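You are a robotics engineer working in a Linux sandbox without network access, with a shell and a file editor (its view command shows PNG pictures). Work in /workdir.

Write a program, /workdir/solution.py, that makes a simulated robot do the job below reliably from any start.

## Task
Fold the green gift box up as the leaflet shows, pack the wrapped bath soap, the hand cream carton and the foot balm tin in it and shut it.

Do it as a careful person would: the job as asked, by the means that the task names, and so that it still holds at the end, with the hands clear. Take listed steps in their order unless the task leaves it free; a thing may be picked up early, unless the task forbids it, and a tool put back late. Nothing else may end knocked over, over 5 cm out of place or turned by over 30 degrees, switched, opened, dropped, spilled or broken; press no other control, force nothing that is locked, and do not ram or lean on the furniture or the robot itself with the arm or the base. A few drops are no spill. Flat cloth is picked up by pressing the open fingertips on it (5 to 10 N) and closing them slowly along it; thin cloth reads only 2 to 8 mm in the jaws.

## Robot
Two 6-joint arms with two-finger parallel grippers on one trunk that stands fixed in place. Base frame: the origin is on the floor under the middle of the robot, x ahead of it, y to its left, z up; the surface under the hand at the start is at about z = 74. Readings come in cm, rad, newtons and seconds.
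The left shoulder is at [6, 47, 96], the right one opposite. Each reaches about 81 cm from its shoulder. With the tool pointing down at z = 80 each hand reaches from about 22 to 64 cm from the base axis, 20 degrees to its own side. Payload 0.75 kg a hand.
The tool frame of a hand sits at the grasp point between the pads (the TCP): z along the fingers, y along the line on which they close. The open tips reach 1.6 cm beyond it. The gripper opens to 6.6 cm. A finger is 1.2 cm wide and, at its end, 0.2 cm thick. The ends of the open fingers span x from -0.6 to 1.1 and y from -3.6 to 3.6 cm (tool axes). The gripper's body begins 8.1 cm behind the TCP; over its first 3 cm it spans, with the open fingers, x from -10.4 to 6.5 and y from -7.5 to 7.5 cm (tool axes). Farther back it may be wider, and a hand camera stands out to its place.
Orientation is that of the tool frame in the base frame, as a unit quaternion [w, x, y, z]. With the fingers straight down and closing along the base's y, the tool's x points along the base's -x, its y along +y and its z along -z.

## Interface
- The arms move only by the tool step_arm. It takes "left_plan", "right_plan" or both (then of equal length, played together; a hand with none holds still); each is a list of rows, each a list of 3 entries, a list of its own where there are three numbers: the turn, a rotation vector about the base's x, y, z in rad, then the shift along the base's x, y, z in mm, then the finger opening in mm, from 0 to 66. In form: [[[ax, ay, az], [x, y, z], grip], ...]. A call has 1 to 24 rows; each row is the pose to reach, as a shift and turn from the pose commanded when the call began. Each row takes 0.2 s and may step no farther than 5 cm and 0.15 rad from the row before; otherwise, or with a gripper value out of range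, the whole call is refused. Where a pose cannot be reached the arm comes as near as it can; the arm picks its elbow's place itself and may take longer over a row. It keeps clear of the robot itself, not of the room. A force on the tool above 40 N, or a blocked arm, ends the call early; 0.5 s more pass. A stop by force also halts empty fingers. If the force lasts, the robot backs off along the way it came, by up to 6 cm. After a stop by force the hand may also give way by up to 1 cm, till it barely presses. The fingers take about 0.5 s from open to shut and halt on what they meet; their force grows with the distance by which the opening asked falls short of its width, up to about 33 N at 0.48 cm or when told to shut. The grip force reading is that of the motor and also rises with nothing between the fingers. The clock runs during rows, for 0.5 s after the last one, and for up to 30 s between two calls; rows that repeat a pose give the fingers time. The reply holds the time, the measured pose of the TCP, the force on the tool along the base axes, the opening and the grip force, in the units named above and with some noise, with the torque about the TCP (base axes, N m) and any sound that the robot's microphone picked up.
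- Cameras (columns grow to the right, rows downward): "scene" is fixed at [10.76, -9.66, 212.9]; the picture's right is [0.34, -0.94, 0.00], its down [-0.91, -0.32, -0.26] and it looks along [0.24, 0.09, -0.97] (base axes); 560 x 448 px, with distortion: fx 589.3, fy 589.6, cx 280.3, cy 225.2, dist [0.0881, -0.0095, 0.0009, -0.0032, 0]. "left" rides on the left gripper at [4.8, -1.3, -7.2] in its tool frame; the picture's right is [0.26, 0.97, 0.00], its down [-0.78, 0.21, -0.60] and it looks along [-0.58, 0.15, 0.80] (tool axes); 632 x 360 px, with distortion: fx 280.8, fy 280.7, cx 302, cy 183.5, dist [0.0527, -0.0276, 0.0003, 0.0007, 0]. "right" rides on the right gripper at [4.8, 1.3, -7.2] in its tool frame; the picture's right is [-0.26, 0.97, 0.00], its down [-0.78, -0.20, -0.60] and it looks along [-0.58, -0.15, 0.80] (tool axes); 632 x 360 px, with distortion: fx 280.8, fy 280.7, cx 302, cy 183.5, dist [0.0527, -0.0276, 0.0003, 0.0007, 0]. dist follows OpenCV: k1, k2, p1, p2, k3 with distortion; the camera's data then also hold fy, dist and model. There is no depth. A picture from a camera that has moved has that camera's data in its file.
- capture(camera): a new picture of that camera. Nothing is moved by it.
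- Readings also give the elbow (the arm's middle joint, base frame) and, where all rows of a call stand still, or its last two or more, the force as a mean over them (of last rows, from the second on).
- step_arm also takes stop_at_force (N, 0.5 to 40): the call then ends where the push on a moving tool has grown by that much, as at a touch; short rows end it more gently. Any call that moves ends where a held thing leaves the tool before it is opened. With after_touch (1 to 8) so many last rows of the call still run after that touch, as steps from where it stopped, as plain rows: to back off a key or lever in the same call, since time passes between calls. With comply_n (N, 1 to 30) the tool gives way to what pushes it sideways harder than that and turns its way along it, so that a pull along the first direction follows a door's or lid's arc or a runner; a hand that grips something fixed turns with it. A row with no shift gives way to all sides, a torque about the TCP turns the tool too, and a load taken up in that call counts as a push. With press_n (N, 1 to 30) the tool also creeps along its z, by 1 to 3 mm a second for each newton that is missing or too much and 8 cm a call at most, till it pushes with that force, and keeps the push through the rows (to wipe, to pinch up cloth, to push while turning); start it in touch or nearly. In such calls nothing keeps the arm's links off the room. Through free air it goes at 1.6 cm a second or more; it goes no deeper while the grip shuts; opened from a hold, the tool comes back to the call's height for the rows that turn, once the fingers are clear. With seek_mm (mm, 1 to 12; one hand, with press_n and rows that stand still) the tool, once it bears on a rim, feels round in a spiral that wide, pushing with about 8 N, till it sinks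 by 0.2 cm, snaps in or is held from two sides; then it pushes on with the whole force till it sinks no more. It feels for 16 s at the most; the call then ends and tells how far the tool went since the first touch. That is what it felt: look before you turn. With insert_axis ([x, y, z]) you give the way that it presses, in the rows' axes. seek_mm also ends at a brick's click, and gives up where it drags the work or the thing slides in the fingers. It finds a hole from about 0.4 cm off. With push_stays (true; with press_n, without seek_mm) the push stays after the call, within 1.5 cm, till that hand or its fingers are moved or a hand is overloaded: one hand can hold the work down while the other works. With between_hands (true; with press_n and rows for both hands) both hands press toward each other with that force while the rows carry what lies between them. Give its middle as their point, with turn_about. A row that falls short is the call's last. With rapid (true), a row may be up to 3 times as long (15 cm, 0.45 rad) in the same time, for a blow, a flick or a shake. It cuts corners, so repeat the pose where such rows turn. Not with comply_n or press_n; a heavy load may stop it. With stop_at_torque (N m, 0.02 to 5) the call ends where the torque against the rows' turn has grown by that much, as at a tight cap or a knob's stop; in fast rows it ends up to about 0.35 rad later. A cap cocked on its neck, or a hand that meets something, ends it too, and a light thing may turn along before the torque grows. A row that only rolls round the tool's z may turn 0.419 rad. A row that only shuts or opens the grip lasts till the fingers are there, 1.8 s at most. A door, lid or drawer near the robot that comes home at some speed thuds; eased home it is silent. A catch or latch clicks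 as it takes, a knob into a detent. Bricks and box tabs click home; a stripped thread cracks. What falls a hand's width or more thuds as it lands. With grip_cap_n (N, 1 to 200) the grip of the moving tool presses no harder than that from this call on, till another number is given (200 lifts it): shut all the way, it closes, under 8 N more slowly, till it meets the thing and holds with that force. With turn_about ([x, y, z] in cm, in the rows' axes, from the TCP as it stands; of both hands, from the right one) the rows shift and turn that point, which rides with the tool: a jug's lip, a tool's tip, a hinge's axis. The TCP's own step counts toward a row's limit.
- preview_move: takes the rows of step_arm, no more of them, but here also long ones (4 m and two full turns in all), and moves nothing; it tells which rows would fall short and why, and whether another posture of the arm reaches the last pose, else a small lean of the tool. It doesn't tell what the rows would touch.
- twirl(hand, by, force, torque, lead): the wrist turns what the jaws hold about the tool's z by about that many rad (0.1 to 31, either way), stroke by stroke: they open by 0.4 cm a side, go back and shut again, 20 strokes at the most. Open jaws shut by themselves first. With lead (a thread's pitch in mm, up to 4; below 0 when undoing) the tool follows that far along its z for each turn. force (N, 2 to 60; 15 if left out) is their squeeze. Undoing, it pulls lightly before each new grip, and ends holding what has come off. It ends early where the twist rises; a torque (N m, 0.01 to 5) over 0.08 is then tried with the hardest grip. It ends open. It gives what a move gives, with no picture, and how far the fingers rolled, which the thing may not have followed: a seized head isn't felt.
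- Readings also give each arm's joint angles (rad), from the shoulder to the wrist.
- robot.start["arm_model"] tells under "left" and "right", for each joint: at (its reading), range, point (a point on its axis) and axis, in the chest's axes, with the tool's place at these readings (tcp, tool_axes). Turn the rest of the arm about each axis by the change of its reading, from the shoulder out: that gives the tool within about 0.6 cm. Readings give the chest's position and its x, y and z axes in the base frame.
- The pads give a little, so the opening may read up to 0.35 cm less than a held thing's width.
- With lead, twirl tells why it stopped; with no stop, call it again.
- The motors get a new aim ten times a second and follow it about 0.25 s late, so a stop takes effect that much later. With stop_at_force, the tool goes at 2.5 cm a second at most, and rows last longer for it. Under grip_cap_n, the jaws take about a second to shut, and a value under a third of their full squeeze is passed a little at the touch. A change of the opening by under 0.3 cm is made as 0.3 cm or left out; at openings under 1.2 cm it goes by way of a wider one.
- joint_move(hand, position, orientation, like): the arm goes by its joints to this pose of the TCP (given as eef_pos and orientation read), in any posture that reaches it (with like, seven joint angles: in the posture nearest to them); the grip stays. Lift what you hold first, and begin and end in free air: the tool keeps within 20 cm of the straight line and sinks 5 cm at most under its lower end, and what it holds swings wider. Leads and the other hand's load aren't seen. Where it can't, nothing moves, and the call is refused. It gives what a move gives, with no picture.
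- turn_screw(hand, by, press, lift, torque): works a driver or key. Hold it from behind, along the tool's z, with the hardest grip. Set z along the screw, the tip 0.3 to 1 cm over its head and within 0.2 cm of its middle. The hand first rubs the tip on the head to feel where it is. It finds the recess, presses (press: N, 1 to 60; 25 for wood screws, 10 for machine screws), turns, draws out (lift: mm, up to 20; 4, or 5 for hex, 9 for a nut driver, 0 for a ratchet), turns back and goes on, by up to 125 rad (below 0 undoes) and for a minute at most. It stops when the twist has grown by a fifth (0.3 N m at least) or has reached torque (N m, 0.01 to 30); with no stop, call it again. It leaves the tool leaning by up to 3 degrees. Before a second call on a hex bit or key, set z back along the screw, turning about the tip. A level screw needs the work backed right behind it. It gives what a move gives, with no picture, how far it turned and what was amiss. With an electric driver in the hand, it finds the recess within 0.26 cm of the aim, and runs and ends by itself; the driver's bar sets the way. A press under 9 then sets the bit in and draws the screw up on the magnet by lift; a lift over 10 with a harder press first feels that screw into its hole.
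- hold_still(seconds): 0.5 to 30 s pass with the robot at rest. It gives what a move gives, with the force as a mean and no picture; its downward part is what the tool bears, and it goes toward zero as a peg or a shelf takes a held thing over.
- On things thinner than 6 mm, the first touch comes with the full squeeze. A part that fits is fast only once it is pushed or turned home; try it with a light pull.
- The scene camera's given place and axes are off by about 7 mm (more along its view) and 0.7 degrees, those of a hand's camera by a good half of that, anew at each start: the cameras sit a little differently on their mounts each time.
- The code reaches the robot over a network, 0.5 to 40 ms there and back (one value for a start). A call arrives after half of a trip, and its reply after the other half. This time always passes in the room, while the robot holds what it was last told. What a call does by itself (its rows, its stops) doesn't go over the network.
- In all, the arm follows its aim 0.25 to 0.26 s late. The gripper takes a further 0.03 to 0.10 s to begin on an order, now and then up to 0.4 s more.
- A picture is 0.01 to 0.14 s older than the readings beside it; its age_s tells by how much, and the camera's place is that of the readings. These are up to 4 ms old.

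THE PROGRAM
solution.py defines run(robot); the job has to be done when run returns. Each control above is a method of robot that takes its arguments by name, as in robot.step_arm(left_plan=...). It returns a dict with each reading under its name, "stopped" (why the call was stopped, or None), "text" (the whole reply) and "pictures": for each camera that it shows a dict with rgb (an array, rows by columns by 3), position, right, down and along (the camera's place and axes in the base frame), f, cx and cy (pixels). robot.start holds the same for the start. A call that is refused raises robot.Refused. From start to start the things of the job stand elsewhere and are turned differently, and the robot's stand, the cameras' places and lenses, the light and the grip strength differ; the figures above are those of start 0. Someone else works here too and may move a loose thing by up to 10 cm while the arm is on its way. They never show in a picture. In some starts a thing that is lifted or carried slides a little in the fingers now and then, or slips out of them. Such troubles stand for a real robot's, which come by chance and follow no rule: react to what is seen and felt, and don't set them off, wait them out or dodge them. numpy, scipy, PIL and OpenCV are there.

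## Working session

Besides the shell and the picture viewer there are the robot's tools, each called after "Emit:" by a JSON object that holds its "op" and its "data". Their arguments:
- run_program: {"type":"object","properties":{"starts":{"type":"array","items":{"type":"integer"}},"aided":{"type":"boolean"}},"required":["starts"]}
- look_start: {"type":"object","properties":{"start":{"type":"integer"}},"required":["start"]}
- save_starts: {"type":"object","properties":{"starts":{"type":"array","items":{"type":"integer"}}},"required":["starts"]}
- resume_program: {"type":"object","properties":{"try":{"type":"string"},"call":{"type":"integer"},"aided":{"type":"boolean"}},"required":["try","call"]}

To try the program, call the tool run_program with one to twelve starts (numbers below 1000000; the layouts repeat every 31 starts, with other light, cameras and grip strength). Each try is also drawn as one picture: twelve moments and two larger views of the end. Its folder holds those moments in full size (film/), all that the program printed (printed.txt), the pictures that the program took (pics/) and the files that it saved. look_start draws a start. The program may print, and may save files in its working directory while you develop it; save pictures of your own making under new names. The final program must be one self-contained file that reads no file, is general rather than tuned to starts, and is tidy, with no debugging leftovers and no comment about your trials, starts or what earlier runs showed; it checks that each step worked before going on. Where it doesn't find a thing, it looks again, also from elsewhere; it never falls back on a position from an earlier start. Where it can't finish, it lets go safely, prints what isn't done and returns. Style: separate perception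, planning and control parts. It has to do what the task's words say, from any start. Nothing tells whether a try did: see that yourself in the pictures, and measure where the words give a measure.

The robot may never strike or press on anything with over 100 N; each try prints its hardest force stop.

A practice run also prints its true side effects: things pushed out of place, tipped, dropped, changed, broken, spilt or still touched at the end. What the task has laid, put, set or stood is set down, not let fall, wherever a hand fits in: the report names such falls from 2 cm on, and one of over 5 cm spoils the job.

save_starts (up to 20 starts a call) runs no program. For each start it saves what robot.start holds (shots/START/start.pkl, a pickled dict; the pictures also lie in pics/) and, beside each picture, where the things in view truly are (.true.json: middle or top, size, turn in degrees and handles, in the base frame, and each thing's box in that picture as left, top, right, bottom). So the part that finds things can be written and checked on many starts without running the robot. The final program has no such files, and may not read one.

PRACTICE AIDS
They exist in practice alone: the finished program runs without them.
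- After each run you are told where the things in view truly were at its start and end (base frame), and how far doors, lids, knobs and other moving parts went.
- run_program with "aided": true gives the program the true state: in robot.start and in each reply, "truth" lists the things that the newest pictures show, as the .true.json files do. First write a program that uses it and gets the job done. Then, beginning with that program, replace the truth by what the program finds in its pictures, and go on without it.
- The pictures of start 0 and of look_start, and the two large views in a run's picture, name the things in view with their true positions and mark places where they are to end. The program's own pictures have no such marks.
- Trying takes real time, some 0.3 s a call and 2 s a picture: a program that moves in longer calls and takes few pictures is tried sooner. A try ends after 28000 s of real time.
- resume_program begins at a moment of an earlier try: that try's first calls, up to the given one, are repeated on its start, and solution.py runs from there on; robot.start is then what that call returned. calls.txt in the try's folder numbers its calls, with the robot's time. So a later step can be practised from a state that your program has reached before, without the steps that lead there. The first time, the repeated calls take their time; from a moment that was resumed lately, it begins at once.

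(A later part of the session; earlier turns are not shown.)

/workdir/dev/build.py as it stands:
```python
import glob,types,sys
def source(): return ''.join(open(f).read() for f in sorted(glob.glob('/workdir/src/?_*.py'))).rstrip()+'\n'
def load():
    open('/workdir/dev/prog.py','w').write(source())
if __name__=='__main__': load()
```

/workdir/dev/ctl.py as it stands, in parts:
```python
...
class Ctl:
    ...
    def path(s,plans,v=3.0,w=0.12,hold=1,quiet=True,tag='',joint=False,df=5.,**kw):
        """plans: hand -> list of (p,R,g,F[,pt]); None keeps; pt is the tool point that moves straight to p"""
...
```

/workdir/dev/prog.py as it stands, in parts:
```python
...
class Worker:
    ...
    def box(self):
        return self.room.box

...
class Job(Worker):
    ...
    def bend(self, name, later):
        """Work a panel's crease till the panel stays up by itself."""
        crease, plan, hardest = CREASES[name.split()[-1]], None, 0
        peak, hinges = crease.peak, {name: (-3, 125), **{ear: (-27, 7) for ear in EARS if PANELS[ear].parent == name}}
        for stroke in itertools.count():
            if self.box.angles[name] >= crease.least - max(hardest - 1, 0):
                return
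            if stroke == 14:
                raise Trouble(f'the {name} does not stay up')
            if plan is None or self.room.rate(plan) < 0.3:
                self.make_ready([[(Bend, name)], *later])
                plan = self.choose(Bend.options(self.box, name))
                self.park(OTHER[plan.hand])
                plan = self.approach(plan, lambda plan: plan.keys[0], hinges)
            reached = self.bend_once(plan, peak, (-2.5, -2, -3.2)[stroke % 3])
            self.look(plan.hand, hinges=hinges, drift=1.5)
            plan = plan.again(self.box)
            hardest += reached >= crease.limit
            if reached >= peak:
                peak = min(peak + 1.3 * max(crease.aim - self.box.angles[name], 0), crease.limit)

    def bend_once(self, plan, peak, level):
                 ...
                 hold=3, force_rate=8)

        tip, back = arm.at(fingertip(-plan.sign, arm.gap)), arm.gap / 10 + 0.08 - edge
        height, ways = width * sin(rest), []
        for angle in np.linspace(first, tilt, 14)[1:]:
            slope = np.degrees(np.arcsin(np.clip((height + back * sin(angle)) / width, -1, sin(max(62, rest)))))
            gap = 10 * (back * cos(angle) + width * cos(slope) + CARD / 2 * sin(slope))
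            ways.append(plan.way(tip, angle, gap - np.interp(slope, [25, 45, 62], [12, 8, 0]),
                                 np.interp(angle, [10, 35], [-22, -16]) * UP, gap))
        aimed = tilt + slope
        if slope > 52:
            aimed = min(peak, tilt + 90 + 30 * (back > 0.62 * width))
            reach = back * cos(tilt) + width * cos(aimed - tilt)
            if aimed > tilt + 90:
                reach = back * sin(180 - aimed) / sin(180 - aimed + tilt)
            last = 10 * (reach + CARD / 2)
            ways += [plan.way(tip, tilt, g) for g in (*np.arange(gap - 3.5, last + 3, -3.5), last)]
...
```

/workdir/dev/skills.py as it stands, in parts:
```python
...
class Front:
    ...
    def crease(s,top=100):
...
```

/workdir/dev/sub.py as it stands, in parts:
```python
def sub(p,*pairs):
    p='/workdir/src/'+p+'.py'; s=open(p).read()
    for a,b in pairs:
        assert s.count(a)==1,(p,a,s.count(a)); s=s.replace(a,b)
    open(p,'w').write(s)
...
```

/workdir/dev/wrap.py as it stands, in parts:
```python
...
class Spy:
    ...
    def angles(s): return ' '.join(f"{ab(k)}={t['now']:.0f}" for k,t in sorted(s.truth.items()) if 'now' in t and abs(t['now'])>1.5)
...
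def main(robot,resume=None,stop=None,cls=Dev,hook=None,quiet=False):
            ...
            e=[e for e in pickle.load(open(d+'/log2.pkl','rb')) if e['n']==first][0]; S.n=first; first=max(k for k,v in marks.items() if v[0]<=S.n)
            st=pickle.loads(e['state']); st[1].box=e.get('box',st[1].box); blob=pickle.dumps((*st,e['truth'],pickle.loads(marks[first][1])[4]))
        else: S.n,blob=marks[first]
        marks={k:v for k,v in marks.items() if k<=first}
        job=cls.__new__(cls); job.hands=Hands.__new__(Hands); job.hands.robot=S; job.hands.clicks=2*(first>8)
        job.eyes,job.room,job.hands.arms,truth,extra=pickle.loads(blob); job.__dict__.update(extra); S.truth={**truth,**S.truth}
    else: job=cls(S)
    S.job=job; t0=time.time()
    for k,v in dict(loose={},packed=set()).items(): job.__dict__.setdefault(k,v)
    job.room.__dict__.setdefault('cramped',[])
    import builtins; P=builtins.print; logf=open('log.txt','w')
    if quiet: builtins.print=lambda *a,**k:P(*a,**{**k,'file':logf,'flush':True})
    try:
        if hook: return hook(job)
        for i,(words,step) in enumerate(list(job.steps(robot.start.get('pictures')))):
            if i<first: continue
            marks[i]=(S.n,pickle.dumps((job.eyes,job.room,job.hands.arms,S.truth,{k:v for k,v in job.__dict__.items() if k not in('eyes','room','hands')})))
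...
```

```bash
cd /workdir; cat src/e_control.py src/f_skills.py
```

```text
# ---------------------------------------------------------------- control

FRICTION = np.radians([0.2, 0.72, 0.35, 0.05, 0.1, 0.15])
STIFFNESS = np.array([90, 286, 215, 60, 90, 15.])


class Arm:
    """One arm: its readings, its known errors and what it was last told.

    `goal` is where the tool is meant to be and how hard it pushes there.  `command` is the
    pose that the robot is asked for to that end, with sag, friction and push allowed for.
    """

    def __init__(self, hand, reading):
        self.hand = hand
        self.offsets, self.trim, self.lag, self.heading = np.zeros((4, 6))
        self.read(reading)
        self.goal = Way(*self.pose(), 66, ZERO)
        position, axes = camera_pose(reading['pictures'][hand])
        self.from_camera = (self.goal.p - position) @ axes, axes.T @ self.goal.R
        self.command = forward(hand, self.q + SAG)

    def read(self, reading):
        R = Rotation.from_quat(np.roll(reading[f'{self.hand}_orientation'], -1)).as_matrix()
        self.q = inverse(self.hand, np.array(reading[f'{self.hand}_eef_pos']), R)
        self.gap, self.squeeze = 10 * reading[f'{self.hand}_finger_gap'], reading[f'{self.hand}_grasp_force']

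    def read_picture(self, picture):
        position, axes = camera_pose(picture)
        self.q = inverse(self.hand, position + axes @ self.from_camera[0], axes @ self.from_camera[1])

    def pose(self):
        return forward(self.hand, self.q + self.offsets + self.trim)

    def at(self, point):
        p, R = self.pose()
        return p + R @ point

    def balls(self):
        return arm_balls(self.hand, *self.pose(), self.gap)

    def correct(self, offsets, trim):
        """Take on new errors without moving."""
        q = inverse(self.hand, self.goal.p, self.goal.R) + offsets + trim - self.offsets - self.trim
        self.goal = Way(*forward(self.hand, q), self.goal.gap, self.goal.force)
        self.offsets, self.trim = offsets, trim

    def trim_by(self, error):
        """Allow for a small shift and turn of the tool that its camera has shown."""
        J, scale = jacobian(self.hand, self.q) / doubt(0.05, 0.1)[:, None], np.radians(1.5)
        trim = np.linalg.solve(J.T @ J + np.eye(6) / scale ** 2, J.T @ (error / doubt(0.05, 0.1)))
        self.correct(self.offsets, self.trim + trim)

    def wound(self, way):
        """The joint angles for a waypoint, and how far the push winds the soft joints up."""
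        q = inverse(self.hand, way.p, way.R)
        if not way.force.any():
            return q, np.zeros(6)
        return q, way.force @ jacobian(self.hand, q, TIPS)[:3] / 100 / STIFFNESS

    def commands(self, rows):
        before, poses = sum(self.wound(self.goal)), []
        for row in rows:
            q, wind = self.wound(row)
            if norm(forward(self.hand, q)[0] - row.p) > 0.5 or np.abs(q + wind - before).max() > 1:
                raise Setback(f'the {self.hand} hand cannot reach {row.p.round(1)}')
            moving = np.clip(self.heading + (q + wind - before) / 0.002, -1, 1)
            self.heading = np.where(np.abs(wind) > 0.7 * FRICTION, np.sign(wind), moving)
            before = q + wind
            asked = before - self.offsets - self.trim + SAG + self.lag + FRICTION * self.heading
            poses.append(forward(self.hand, np.minimum(asked, JOINT_HIGH - 0.005)))
        return poses


class Hands:
    """Drives both arms along waypoints."""

    def __init__(self, robot):
        self.robot, self.clicks = robot, 0
        self.arms = {hand: Arm(hand, robot.start) for hand in HANDS}

    def __getitem__(self, hand):
        return self.arms[hand]

    def call(self, tool, **arguments):
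        try:
            reply = getattr(self.robot, tool)(**arguments)
        except self.robot.Refused as refusal:
            raise Setback(f'{tool} was refused: {refusal}') from refusal
        for arm in self.arms.values():
            arm.read(reply)
        self.clicks += ' '.join(re.findall('heard:.*', reply['text'])).count('click')
        return reply

    def capture(self, camera):
        picture = self.robot.capture(camera=camera)['pictures'][camera]
        if camera in HANDS:
            self[camera].read_picture(picture)
        return picture

    def wait(self, seconds):
        self.call('hold_still', seconds=seconds)

    def follow(self, plans, speed=3., turn_rate=0.12, force_rate=5., hold=1, by_joints=False, **options):
        """Play a list of waypoints for each hand in `plans`, at so many cm, rad and N a row."""
        rows, last = {hand: [] for hand in plans}, {hand: self[hand].goal for hand in plans}
        for ways in zip(*plans.values()):
            legs = {hand: Leg(hand, last[hand], way, by_joints) for hand, way in zip(plans, ways)}
            count = max(leg.rows(speed, turn_rate, force_rate) for leg in legs.values())
            for hand, leg in legs.items():
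                rows[hand] += [leg.at((i + 1) / count) for i in range(count)]
                last[hand] = rows[hand][-1]
        queue = {}
        for hand in plans:
            rows[hand] += [last[hand]] * hold
            if by_joints:
                self[hand].lag = np.zeros(6)
            queue[hand] = list(zip(rows[hand], self[hand].commands(rows[hand])))
        self.play(queue, options)

    def play(self, queue, options):
        """Send rows until all are done.  A card that slips from the fingers only interrupts them."""
        slips = 0
        while any(queue.values()):
            self.shorten_steps(queue)
            plans = {f'{hand}_plan': [[to_rotvec(R @ self[hand].command[1].T).tolist(),
                                       (10 * (p - self[hand].command[0])).tolist(),
                                       float(np.clip(row.gap, 0, 66))] for row, (p, R) in rows[:24]]
                     for hand, rows in queue.items()}
            reply = self.call('step_arm', **plans, **options)
            stop = re.search(r'in row (\d+)', reply['stopped'] or '')
            short = re.search(r'out of reach.*?row (\d+)', reply['text'])
            done = int(stop.group(1)) - 1 if stop else int(short.group(1)) if short else 24
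            for hand, rows in queue.items():
                if done:
                    self[hand].goal, self[hand].command = rows[:done][-1]
                del rows[:done]
            if reply['stopped']:
                slips, left = slips + 1, max(map(len, queue.values()))
                slipped = 'held thing left' in reply['text'] and slips < 7
                for hand, arm in self.arms.items():
                    if not slipped:
                        arm.goal, arm.lag = Way(*arm.pose(), arm.goal.gap, ZERO), np.zeros(6)
                    elif hand not in queue and arm.goal.force.any():
                        queue[hand] = [(arm.goal, arm.command)] * left
                    arm.command = forward(hand, arm.q + SAG)
                if not slipped:
                    raise Setback(f'a move was stopped: {reply["stopped"]}')
            elif short:
                raise Setback('a pose was out of reach')

    def shorten_steps(self, queue):
        """Halve steps that are longer than a row may be."""
        i = 0
        while i < max(map(len, queue.values())):
            steps = {hand: (rows[i - 1][1] if i else self[hand].command, rows[i][1]) for hand, rows in queue.items()}
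            if all(norm(b[0] - a[0]) < 4.9 and norm(to_rotvec(b[1] @ a[1].T)) < 0.147 for a, b in steps.values()):
                i += 1
                continue
            for hand, (a, b) in steps.items():
                halfway = ((a[0] + b[0]) / 2, from_rotvec(to_rotvec(b[1] @ a[1].T) / 2) @ a[1])
                queue[hand].insert(i, (queue[hand][i][0], halfway))

    def go(self, hand, *ways, **options):
        self.follow({hand: ways}, **options)

    def take_bearings(self, hand):
        """In free air, see that the arm is about at its goal; if not, reckon its command anew."""
        arm = self[hand]
        if norm(arm.pose()[0] - arm.goal.p) > 1.2:
            arm.command = forward(hand, arm.q + SAG + arm.lag + FRICTION * arm.heading)
            self.go(hand, Way())

    def settle(self, hand):
        """In free air, take out what the arm falls short of its goal."""
        arm = self[hand]
        for _ in range(3):
            if norm(arm.pose()[0] - arm.goal.p) < 0.12:
                return
            short = inverse(hand, arm.goal.p, arm.goal.R) - arm.offsets - arm.trim - arm.q
            arm.lag = np.clip(arm.lag + short, -0.03, 0.03)
            arm.heading = np.where(np.abs(short) > 0.0015, np.sign(short), arm.heading)
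            self.go(hand, Way())

    def touch(self, hand, way, **options):
        """Come down lightly on what is expected at a waypoint; returns where it was met."""
        self.go(hand, way.shifted(1.2 * UP)._replace(force=ZERO), **options)
        self.settle(hand)
        self.go(hand, way, way._replace(force=-6 * UP), speed=0.6)
        return self[hand].at(way.point)

    def lift_off(self, hand, by, gap=None):
        """Stop pushing and draw back."""
        self.go(hand, Way(gap=gap, force=ZERO), Way(self[hand].pose()[0] + by), force_rate=8, hold=0)


# ---------------------------------------------------------------- skills

class Worker:
    """Looking, getting about, and moving the box and the goods."""

    def __init__(self, robot):
        self.hands, self.eyes, self.room = Hands(robot), Eyes(robot.start['pictures']), Room()
        self.held, self.loose, self.packed = None, {}, set()

    @property
    def box(self):
        return self.room.box

    def view(self, camera, picture=None):
        picture = picture or self.hands.capture(camera)
        if camera == 'scene':
            view = self.eyes.scene_view(picture)
        else:
            arm = self.hands[camera]
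            arm.correct(arm.offsets, np.zeros(6))
            view = self.eyes.hand_view(camera, picture, arm.q + arm.offsets, arm.gap)
        if self.room.leaflet:
            view.hide(self.room.leaflet)
        return view

    def look(self, *hands, hinges=None, drift=0.8):
        """Find the box and some of its hinges anew; returns how far it was from where it was thought."""
        views, before = [self.view(camera) for camera in ('scene', *hands)], self.box
        self.loose.update(hinges or {})
        box, wrong = track_box(views, before, hinges or {}, drift)
        if wrong > 0.05:
            found = search_box(views[:1], box, before.pose[2] + np.arange(-45, 46, 5))
            start = found if track_box(views, found, hinges or {}, 2)[1] < wrong else before
            box, wrong = track_box(views, start, hinges or {}, 2 if start is found else drift)
        if wrong > 0.25:
            raise Setback('the box does not look as it should')
        self.room.box = box
        for hand, view in zip(hands, views[1:]):
            self.hands[hand].trim_by(view.error)
        return norm(box.at(0, 10) - before.at(0, 10)) + 0.15 * abs(box.pose[2] - before.pose[2])

    def spot_goods(self, views, names, near=None):
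        """Note where these goods are seen, near their last places or a point; returns the names of the others."""
        def allowed(point):
            return (self.room.table.inside(point) > -6 and self.room.leaflet.distance(point) > 0
                    and (norm(point - MIDDLE) < 52 if around is None else norm(point - around) < 14))

        for view in views:
            view.hide(Outsides(self.box, view.position, *PANELS), view.green > 0.05)
        missing = []
        for name in names:
            around = self.room.goods[name].origin if name in self.room.goods else near
            good = next(filter(None, (find_good(view, name, allowed) for view in views)), None)
            if good:
                self.room.goods[name] = good
            else:
                missing.append(name)
        return missing

    def seek_goods(self, names):
        """Look for goods with the scene camera, and if need be from several places with the hands."""
        missing = self.spot_goods([self.view('scene')], names)
        for hand, x, y in (('right', 38, -28), ('right', 26, -24), ('right', 52, -24), ('right', 40, -6),
                           ('right', 36, -44), ('left', 36, 6), ('left', 36, 26)):
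            if not missing:
                return
            self.travel(hand, lookouts(self.room, hand, np.array([x, y, TABLE]))[0])
            missing = self.spot_goods([self.view(hand), self.view('scene')], missing)
        if missing:
            raise Trouble(f'the {missing[0]} is nowhere to be seen')

    def travel(self, hand, way, load=None, hold=1):
        """Go through free air to a waypoint, sending the other hand off if it is in the way."""
        other = self.hands[OTHER[hand]]
        route, spare = self.room.route(hand, self.hands[hand].goal, way, other.balls(), load)
        if spare < -0.5 and not other.goal.force.any() and way is not PARKING[hand] and not self.parked(other.hand):
            self.park(other.hand)
            route, spare = self.room.route(hand, self.hands[hand].goal, way, other.balls(), load)
        if spare < -2.5:
            raise Setback(f'the {hand} hand has no clear way')
        self.hands.go(hand, *route, speed=4.5, turn_rate=0.135, by_joints=True, hold=hold)
        self.hands.take_bearings(hand)

    def parked(self, hand):
        return norm(self.hands[hand].goal.p - PARKING[hand].p) < 4

    def unpin(self, hand):
        if self.hands[hand].goal.force.any():
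            self.hands.lift_off(hand, 9 * UP)

    def park(self, *hands):
        for hand in hands:
            self.unpin(hand)
            if not self.parked(hand):
                self.travel(hand, PARKING[hand])

    def choose(self, plans, beside=None):
        plan = self.room.best(plans, beside)
        if plan is None:
            raise Cramped('no hand can get at the box there')
        return plan

    def approach(self, plan, hover, hinges=None):
        """Go to `hover(plan)` and look, till the box is where the plan has it; returns the plan as it then is."""
        for _ in range(3):
            self.travel(plan.hand, hover(plan))
            moved = self.look(plan.hand, hinges=hinges)
            plan = plan.again(self.box)
            if moved < 2:
                return plan
            if self.room.rate(plan) < 0:
                break
        raise Setback('the box has been moved')

    def pin(self, plan, spots):
        """Have the other hand hold the box down, clear of a plan's hand."""
        hand = OTHER[plan.hand]
        arm = self.hands[hand]
        if arm.goal.force.any() and apart(plan.balls(), arm.balls()).min() > 3:
            return
        self.unpin(hand)
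        pins = [pin for spot in spots for pin in Pin.options(self.box, hand, spot)]
        pin = self.choose([pin for pin in pins if self.room.rate(pin) > 0 and pin.spares_box()], plan)
        pin = self.approach(pin, lambda pin: pin.keys[0])
        tip = self.hands.touch(hand, pin.way)
        if abs(tip[2] - pin.way.p[2]) > 0.8:
            raise Setback('the finger did not come down on the box')
        self.hands.go(hand, Way(tip, force=-22 * UP, point=TIPS))

    def make_ready(self, works):
        """Bring the box to where the first of the works can be done, and the goods out of its way."""
        room = self.room
        for _ in range(8):
            ease = room.rate_work(works[0], self.box.pose[None])[0] * room.roomy(self.box.pose)
            if ease > room.ENOUGH:
                break
            targets = room.stations(works, max(self.box.angles['left side'], self.box.angles['right side']) > 70)
            if not targets or ease > max(0, room.rate_work(works[0], targets[0][None])[0] - 0.5):
                break
            self.park(*HANDS)
            self.move_box(*room.first_haul(targets))
        plans = [self.choose(kind.options(self.box, *given)) for kind, *given in works[0]]
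        if not self.clear_goods([plan.balls() for plan in plans]):
            raise Cramped('the goods cannot be put out of the way')

    def move_box(self, plan, poses):
        hand, sweep = plan.hand, [self.box.moved(pose) for pose in poses[::2]]
        if not self.clear_goods([balls for box in sweep for balls in ((box.cloud()[::2], 1.), plan.again(box).balls())]):
            return self.room.cramped.append(poses[-1])
        plan = self.approach(plan, lambda plan: plan.keys[0])
        poses = np.linspace(self.box.pose, poses[-1], 7)
        if isinstance(plan, Drag):
            self.slide(hand, plan.way, np.r_[poses[-1, :2] - poses[0, :2], 0])
        else:
            self.pinch(hand, plan.way)
            ways = [plan.again(self.box.moved(pose)).way._replace(gap=0) for pose in poses]
            self.hands.go(hand, *[way.shifted(0.3 * UP) for way in ways], ways[-1], speed=1.5, turn_rate=0.06)
            self.hands.go(hand, Way(gap=30), ways[-1].shifted(8 * UP)._replace(gap=30))
        self.room.box = self.box.moved(poses[-1])
        self.look(hand, drift=2)

    def slide(self, hand, way, shift):
        """Press the fingertips on something and draw it along the table."""
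        tip = self.hands.touch(hand, way)
        self.hands.go(hand, Way(tip, force=-11 * UP, point=TIPS), Way(),
                      Way(tip + shift, force=4 * unit(shift) - 11 * UP, point=TIPS), speed=1.1)
        self.hands.lift_off(hand, 8 * UP)

    def pinch(self, hand, way, force=200):
        """Come down over an edge of card and shut the fingers on it."""
        self.hands.go(hand, way.shifted(-3.5 * way.R[:, 2]), way, speed=2)
        self.hands.settle(hand)
        self.hands.go(hand, Way(gap=0), hold=2 if force > 30 else 5, grip_cap_n=force)
        if not 1.2 < self.hands[hand].gap < 6:
            raise Setback('the fingers did not take the card')

    def clear_goods(self, keep_off):
        """Put aside the goods that lie too near some sets of balls; returns whether there was room for that."""
        names = [name for name in GOOD_SIZES if name not in self.packed]
        if names:
            self.spot_goods([self.view('scene')], names)
        for name in names:
            if name not in self.room.goods:
                self.seek_goods([name])
            good = self.room.goods[name]
            if min(clear_of(balls, good.cloud()).min() for balls in keep_off) < 2:
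                self.park('left')
                places = self.room.waiting_places(good, keep_off)
                if not places:
                    return False
                self.move_good(name, lambda: places)
        return True

    def move_good(self, name, targets, into_box=False):
        """Bring a good to one of `targets()` and see that it is there."""
        for _ in range(6):
            plan = self.take(name, targets, into_box)
            if plan and self.put(plan, targets if into_box else None):
                return
        raise Trouble(f'the {name} could not be moved')

    def take(self, name, targets, into_box):
        """Pick a good up; returns the plan for the rest, or None if that is to be tried again."""
        if name not in self.room.goods:
            self.seek_goods([name])
        good = self.room.goods[name]
        plan = self.room.transfer(good, targets(), into_box)
        if plan is None:
            places = self.room.waiting_places(good, [])
            if into_box and self.room.transfer(good, places):
                self.move_good(name, lambda: places)
            else:
                self.pull_nearer(good)
            return None
        hand, arm = plan.hand, self.hands[plan.hand]
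        self.travel(hand, plan.lookout)
        del self.room.goods[name]
        if self.spot_goods([self.view(hand)], [name], good.origin):
            return None
        seen = plan.again(self.room.goods[name], plan.target)
        if norm(seen.good.origin - good.origin) > 2.5 or abs(seen.good.pose[2] - plan.good.pose[2]) > 15:
            return None
        plan = seen
        self.hands.go(hand, plan.pick.shifted(3 * UP))
        self.hands.settle(hand)
        self.hands.go(hand, plan.pick, speed=1)
        if arm.at(TIPS)[2] < plan.pick.p[2] + 0.8:
            self.hands.go(hand, Way(gap=10 * good.width - 14), hold=5, grip_cap_n=15)
        if not self.grips(hand):
            self.hands.go(hand, plan.pick, plan.lookout)
            return None
        self.held = plan
        del self.room.goods[name]
        self.hands.go(hand, plan.pick.shifted(8.5 * UP)._replace(gap=None), hold=0)
        return plan

    def grips(self, hand):
        arm = self.hands[hand]
        return arm.squeeze > 4 and arm.gap > arm.goal.gap + 2

    def put(self, plan, targets):
        """Set the held good down; returns whether it is then seen in its place."""
        hand, name = plan.hand, plan.good.name
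        gap = self.hands[hand].goal.gap
        if self.grips(hand):
            self.travel(hand, plan.entry.shifted(8.5 * UP)._replace(gap=gap), plan.load)
        if targets and self.grips(hand):
            self.look(hand)
            plan = plan.again(plan.good, targets()[0])
            self.hands.go(hand, plan.entry.shifted(7 * UP)._replace(gap=gap))
            self.hands.settle(hand)
            self.hands.go(hand, plan.entry.shifted(3.2 * UP)._replace(gap=gap))
        if not self.grips(hand):
            self.held = None
            self.hands.go(hand, Way(self.hands[hand].goal.p + 3 * UP, gap=plan.place.gap))
            return False
        self.hands.settle(hand)
        self.set_down(hand, plan.entry, plan.place)
        self.hands.go(hand, plan.place.shifted(7 * UP), plan.review.shifted(0.05 * plan.style[2] * UP))
        if self.spot_goods([self.view(hand)], [name], plan.target.origin):
            self.park(hand)
            self.seek_goods([name])
        return norm(self.room.goods[name].origin - plan.target.origin) < (2.3 if targets else 3)

    def set_down(self, hand, entry, way):
        shut = way._replace(gap=None)
        self.hands.go(hand, entry.shifted(UP)._replace(gap=None), speed=1.5)
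        self.hands.go(hand, shut.shifted(0.8 * UP), shut, shut._replace(force=-4 * UP), speed=0.5)
        self.hands.go(hand, Way(self.hands[hand].pose()[0], gap=way.gap, force=ZERO), hold=2)
        self.held = None

    def pull_nearer(self, good):
        """Slide a good that no hand can take, with the shut fingers on its top."""
        hand, start, end = self.room.pull(good)
        self.travel(hand, start.shifted(8 * UP)._replace(gap=66), hold=3)
        self.spot_goods([self.view(hand)], [good.name], good.origin)
        moved = self.room.goods.pop(good.name).origin - good.origin
        if norm(moved) < 2.5:
            self.hands.go(hand, Way(gap=0), hold=3)
            self.slide(hand, start.shifted(moved - 0.4 * unit(end.p - start.p)), end.p - start.p)
        self.park(hand)

    def recover(self):
        """After a setback: put down what is held, let go and draw both hands back."""
        if self.held:
            hand, arm = self.held.hand, self.hands[self.held.hand]
            if self.grips(hand):
                self.travel(hand, self.held.pick.shifted(8.5 * UP)._replace(gap=arm.goal.gap), self.held.load)
                self.set_down(hand, self.held.pick, self.held.pick)
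            self.held = None
        for hand in HANDS:
            arm = self.hands[hand]
            if not self.parked(hand):
                p, R = arm.pose()
                wider = min(16, 66 - arm.gap) if arm.gap > 1 else 0
                self.hands.go(hand, Way(p + (0.1 + wider / 20 * abs(R[2, 1])) * UP, force=ZERO))
                self.hands.go(hand, Way(gap=arm.gap + wider), grip_cap_n=200)
                back = arm.goal.shifted(3 * UP - 5 * arm.goal.R[:, 2])
                if self.room.ease(hand, back.p, back.R, back.gap) > -1:
                    self.hands.go(hand, back, speed=2, hold=0)
        self.park(*HANDS)
```

```bash
cd /workdir; cat src/a_head.py; cat dev/lg.sh dev/sh.sh dev/sub.py; df -h /workdir | tail -1
```

```text
"""Fold the green gift box, pack the three goods in it and shut it.

The parts, in order: geometry, models (arms, box, goods), perception, planning,
control, skills and the job.  Lengths are in cm, angles in degrees, joint angles
and rotation vectors in rad, finger openings in mm and forces in N.

The box's own axes: the origin is under the middle of its floor, +y points to the
lid, -y to the front wall, z up.  A hinge reads 0 when flat and 90 when folded.
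"""
import itertools
import re
from collections import namedtuple

import cv2
import numpy as np
from scipy.ndimage import binary_opening, binary_propagation, gaussian_filter, map_coordinates
from scipy.optimize import least_squares
from scipy.spatial import cKDTree
from scipy.spatial.transform import Rotation


class Trouble(Exception):
    """A step could not be done."""


class Setback(Trouble):
    """A step went wrong, but may be tried again."""


class Cramped(Setback):
    """The hands have no room for a step where the box now stands."""


# ---------------------------------------------------------------- geometry

X, Y, UP = np.eye(3)
ZERO = np.zeros(3)
FLAT = np.array([1., 1., 0.])
DOWN = np.diag([-1., 1., -1.])
TABLE = 74.


def sin(deg):
    return np.sin(np.radians(deg))


def cos(deg):
    return np.cos(np.radians(deg))


def norm(v):
    return np.linalg.norm(v, axis=-1)


def unit(v):
    return np.asarray(v, float) / norm(v)


def wrap(deg, period=360):
    return (deg + period / 2) % period - period / 2


def spin(axis, rad):
    """Rotation matrix (or a stack of them) about a unit axis."""
    x, y, z = axis
    cross = np.array([[0, -z, y], [z, 0, -x], [-y, x, 0]])
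    rad = np.asarray(rad, float)[..., None, None]
    return np.eye(3) + np.sin(rad) * cross + (1 - np.cos(rad)) * (cross @ cross)


def turn(axis, deg):
    return spin(axis, np.radians(deg))


def from_rotvec(w):
    return spin(w / (norm(w) + 1e-12), norm(w))


def to_rotvec(R):
    return Rotation.from_matrix(R).as_rotvec()


def lean(towards, deg):
    """The direction that points down and by `deg` towards a level direction."""
    return unit(towards) * sin(deg) - UP * cos(deg)


def tool_axes(fingers, closing):
    """The tool frame with its fingers and its closing line along these directions."""
    z = unit(fingers)
    y = unit(closing - z * (closing @ z))
    return np.c_[np.cross(y, z), y, z]


#!/bin/bash
# lg.sh RUN START from to
d=$(ls -d /workdir/runs/$(printf %03d $1)_*start$2)
awk -v a="== $3 " -v b="== ${4:-99} " 'index($0,a)==1{p=1} index($0,b)==1{p=0} p' $d/log.txt | grep -v "${5:- goods }" | sed -e 's/ trim\[[^]]*\][0-9.]*//g' -e 's/ *\[ */[/g' -e 's/  */ /g' -e 's/(the readings are.*//' -e 's/the force on the tool passed its limit/force/' | cut -c1-150
#!/bin/bash
d=$(ls -d /workdir/runs/$(printf %03d $1)_*start$2)
awk 'index($0,"== 17")==1{p=1} p' $d/log.txt | grep -v "plan \| goods " | sed -e 's/ trim\[[^]]*\][0-9.]*//g' -e 's/ *\[ */[/g' -e 's/  */ /g' -e 's/fw=.. iw=.. //' -e 's/lfe=.. //' -e 's/ls=.. //' -e 's/rfe=.. //' -e 's/rs=.. wt=..//' -e 's/[lr]be=.. //g' | cut -c1-170
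def sub(p,*pairs):
    p='/workdir/src/'+p+'.py'; s=open(p).read()
    for a,b in pairs:
        assert s.count(a)==1,(p,a,s.count(a)); s=s.replace(a,b)
    open(p,'w').write(s)
def cut(p,a,b,new):
    p='/workdir/src/'+p+'.py'; s=open(p).read(); assert s.count(a)==1,(a,s.count(a)); i=s.index(a); j=s.index(b,i+1)
    open(p,'w').write(s[:i]+new+s[j:])
/dev/vda        252G  8.3G   73G  11% /
```

```bash
cd /workdir; cat > tmp/e1.py <<'EOF'
import sys; sys.path.insert(0,'dev')
from sub import *
sub('g_job',("""            if self.box.angles[name] >= crease.least - max(hardest - 1, 0):
                return
""","""            if name in self.creased or self.box.angles[name] >= crease.least - max(hardest - 1, 0):
                return self.creased.add(name)
"""),
("np.interp(angle, [10, 35], [-22, -16])","np.interp(angle, [5, 30], [-22, -16])"))
sub('f_skills',("self.held, self.loose, self.packed = None, {}, set()","self.held, self.loose, self.creased, self.packed = None, {}, set(), set()"))
EOF
python3 tmp/e1.py; sed -i 's/dict(loose={},packed=set())/dict(loose={},packed=set(),creased=set())/' dev/wrap.py; python3 dev/build.py
cat > solution.py <<'EOF'
import sys; sys.path.insert(0,'/workdir/dev')
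from wrap import *
def run(robot): main(robot,quiet=True)
EOF
cp solution.py dev/stub.py
```

```text
(no output)
```

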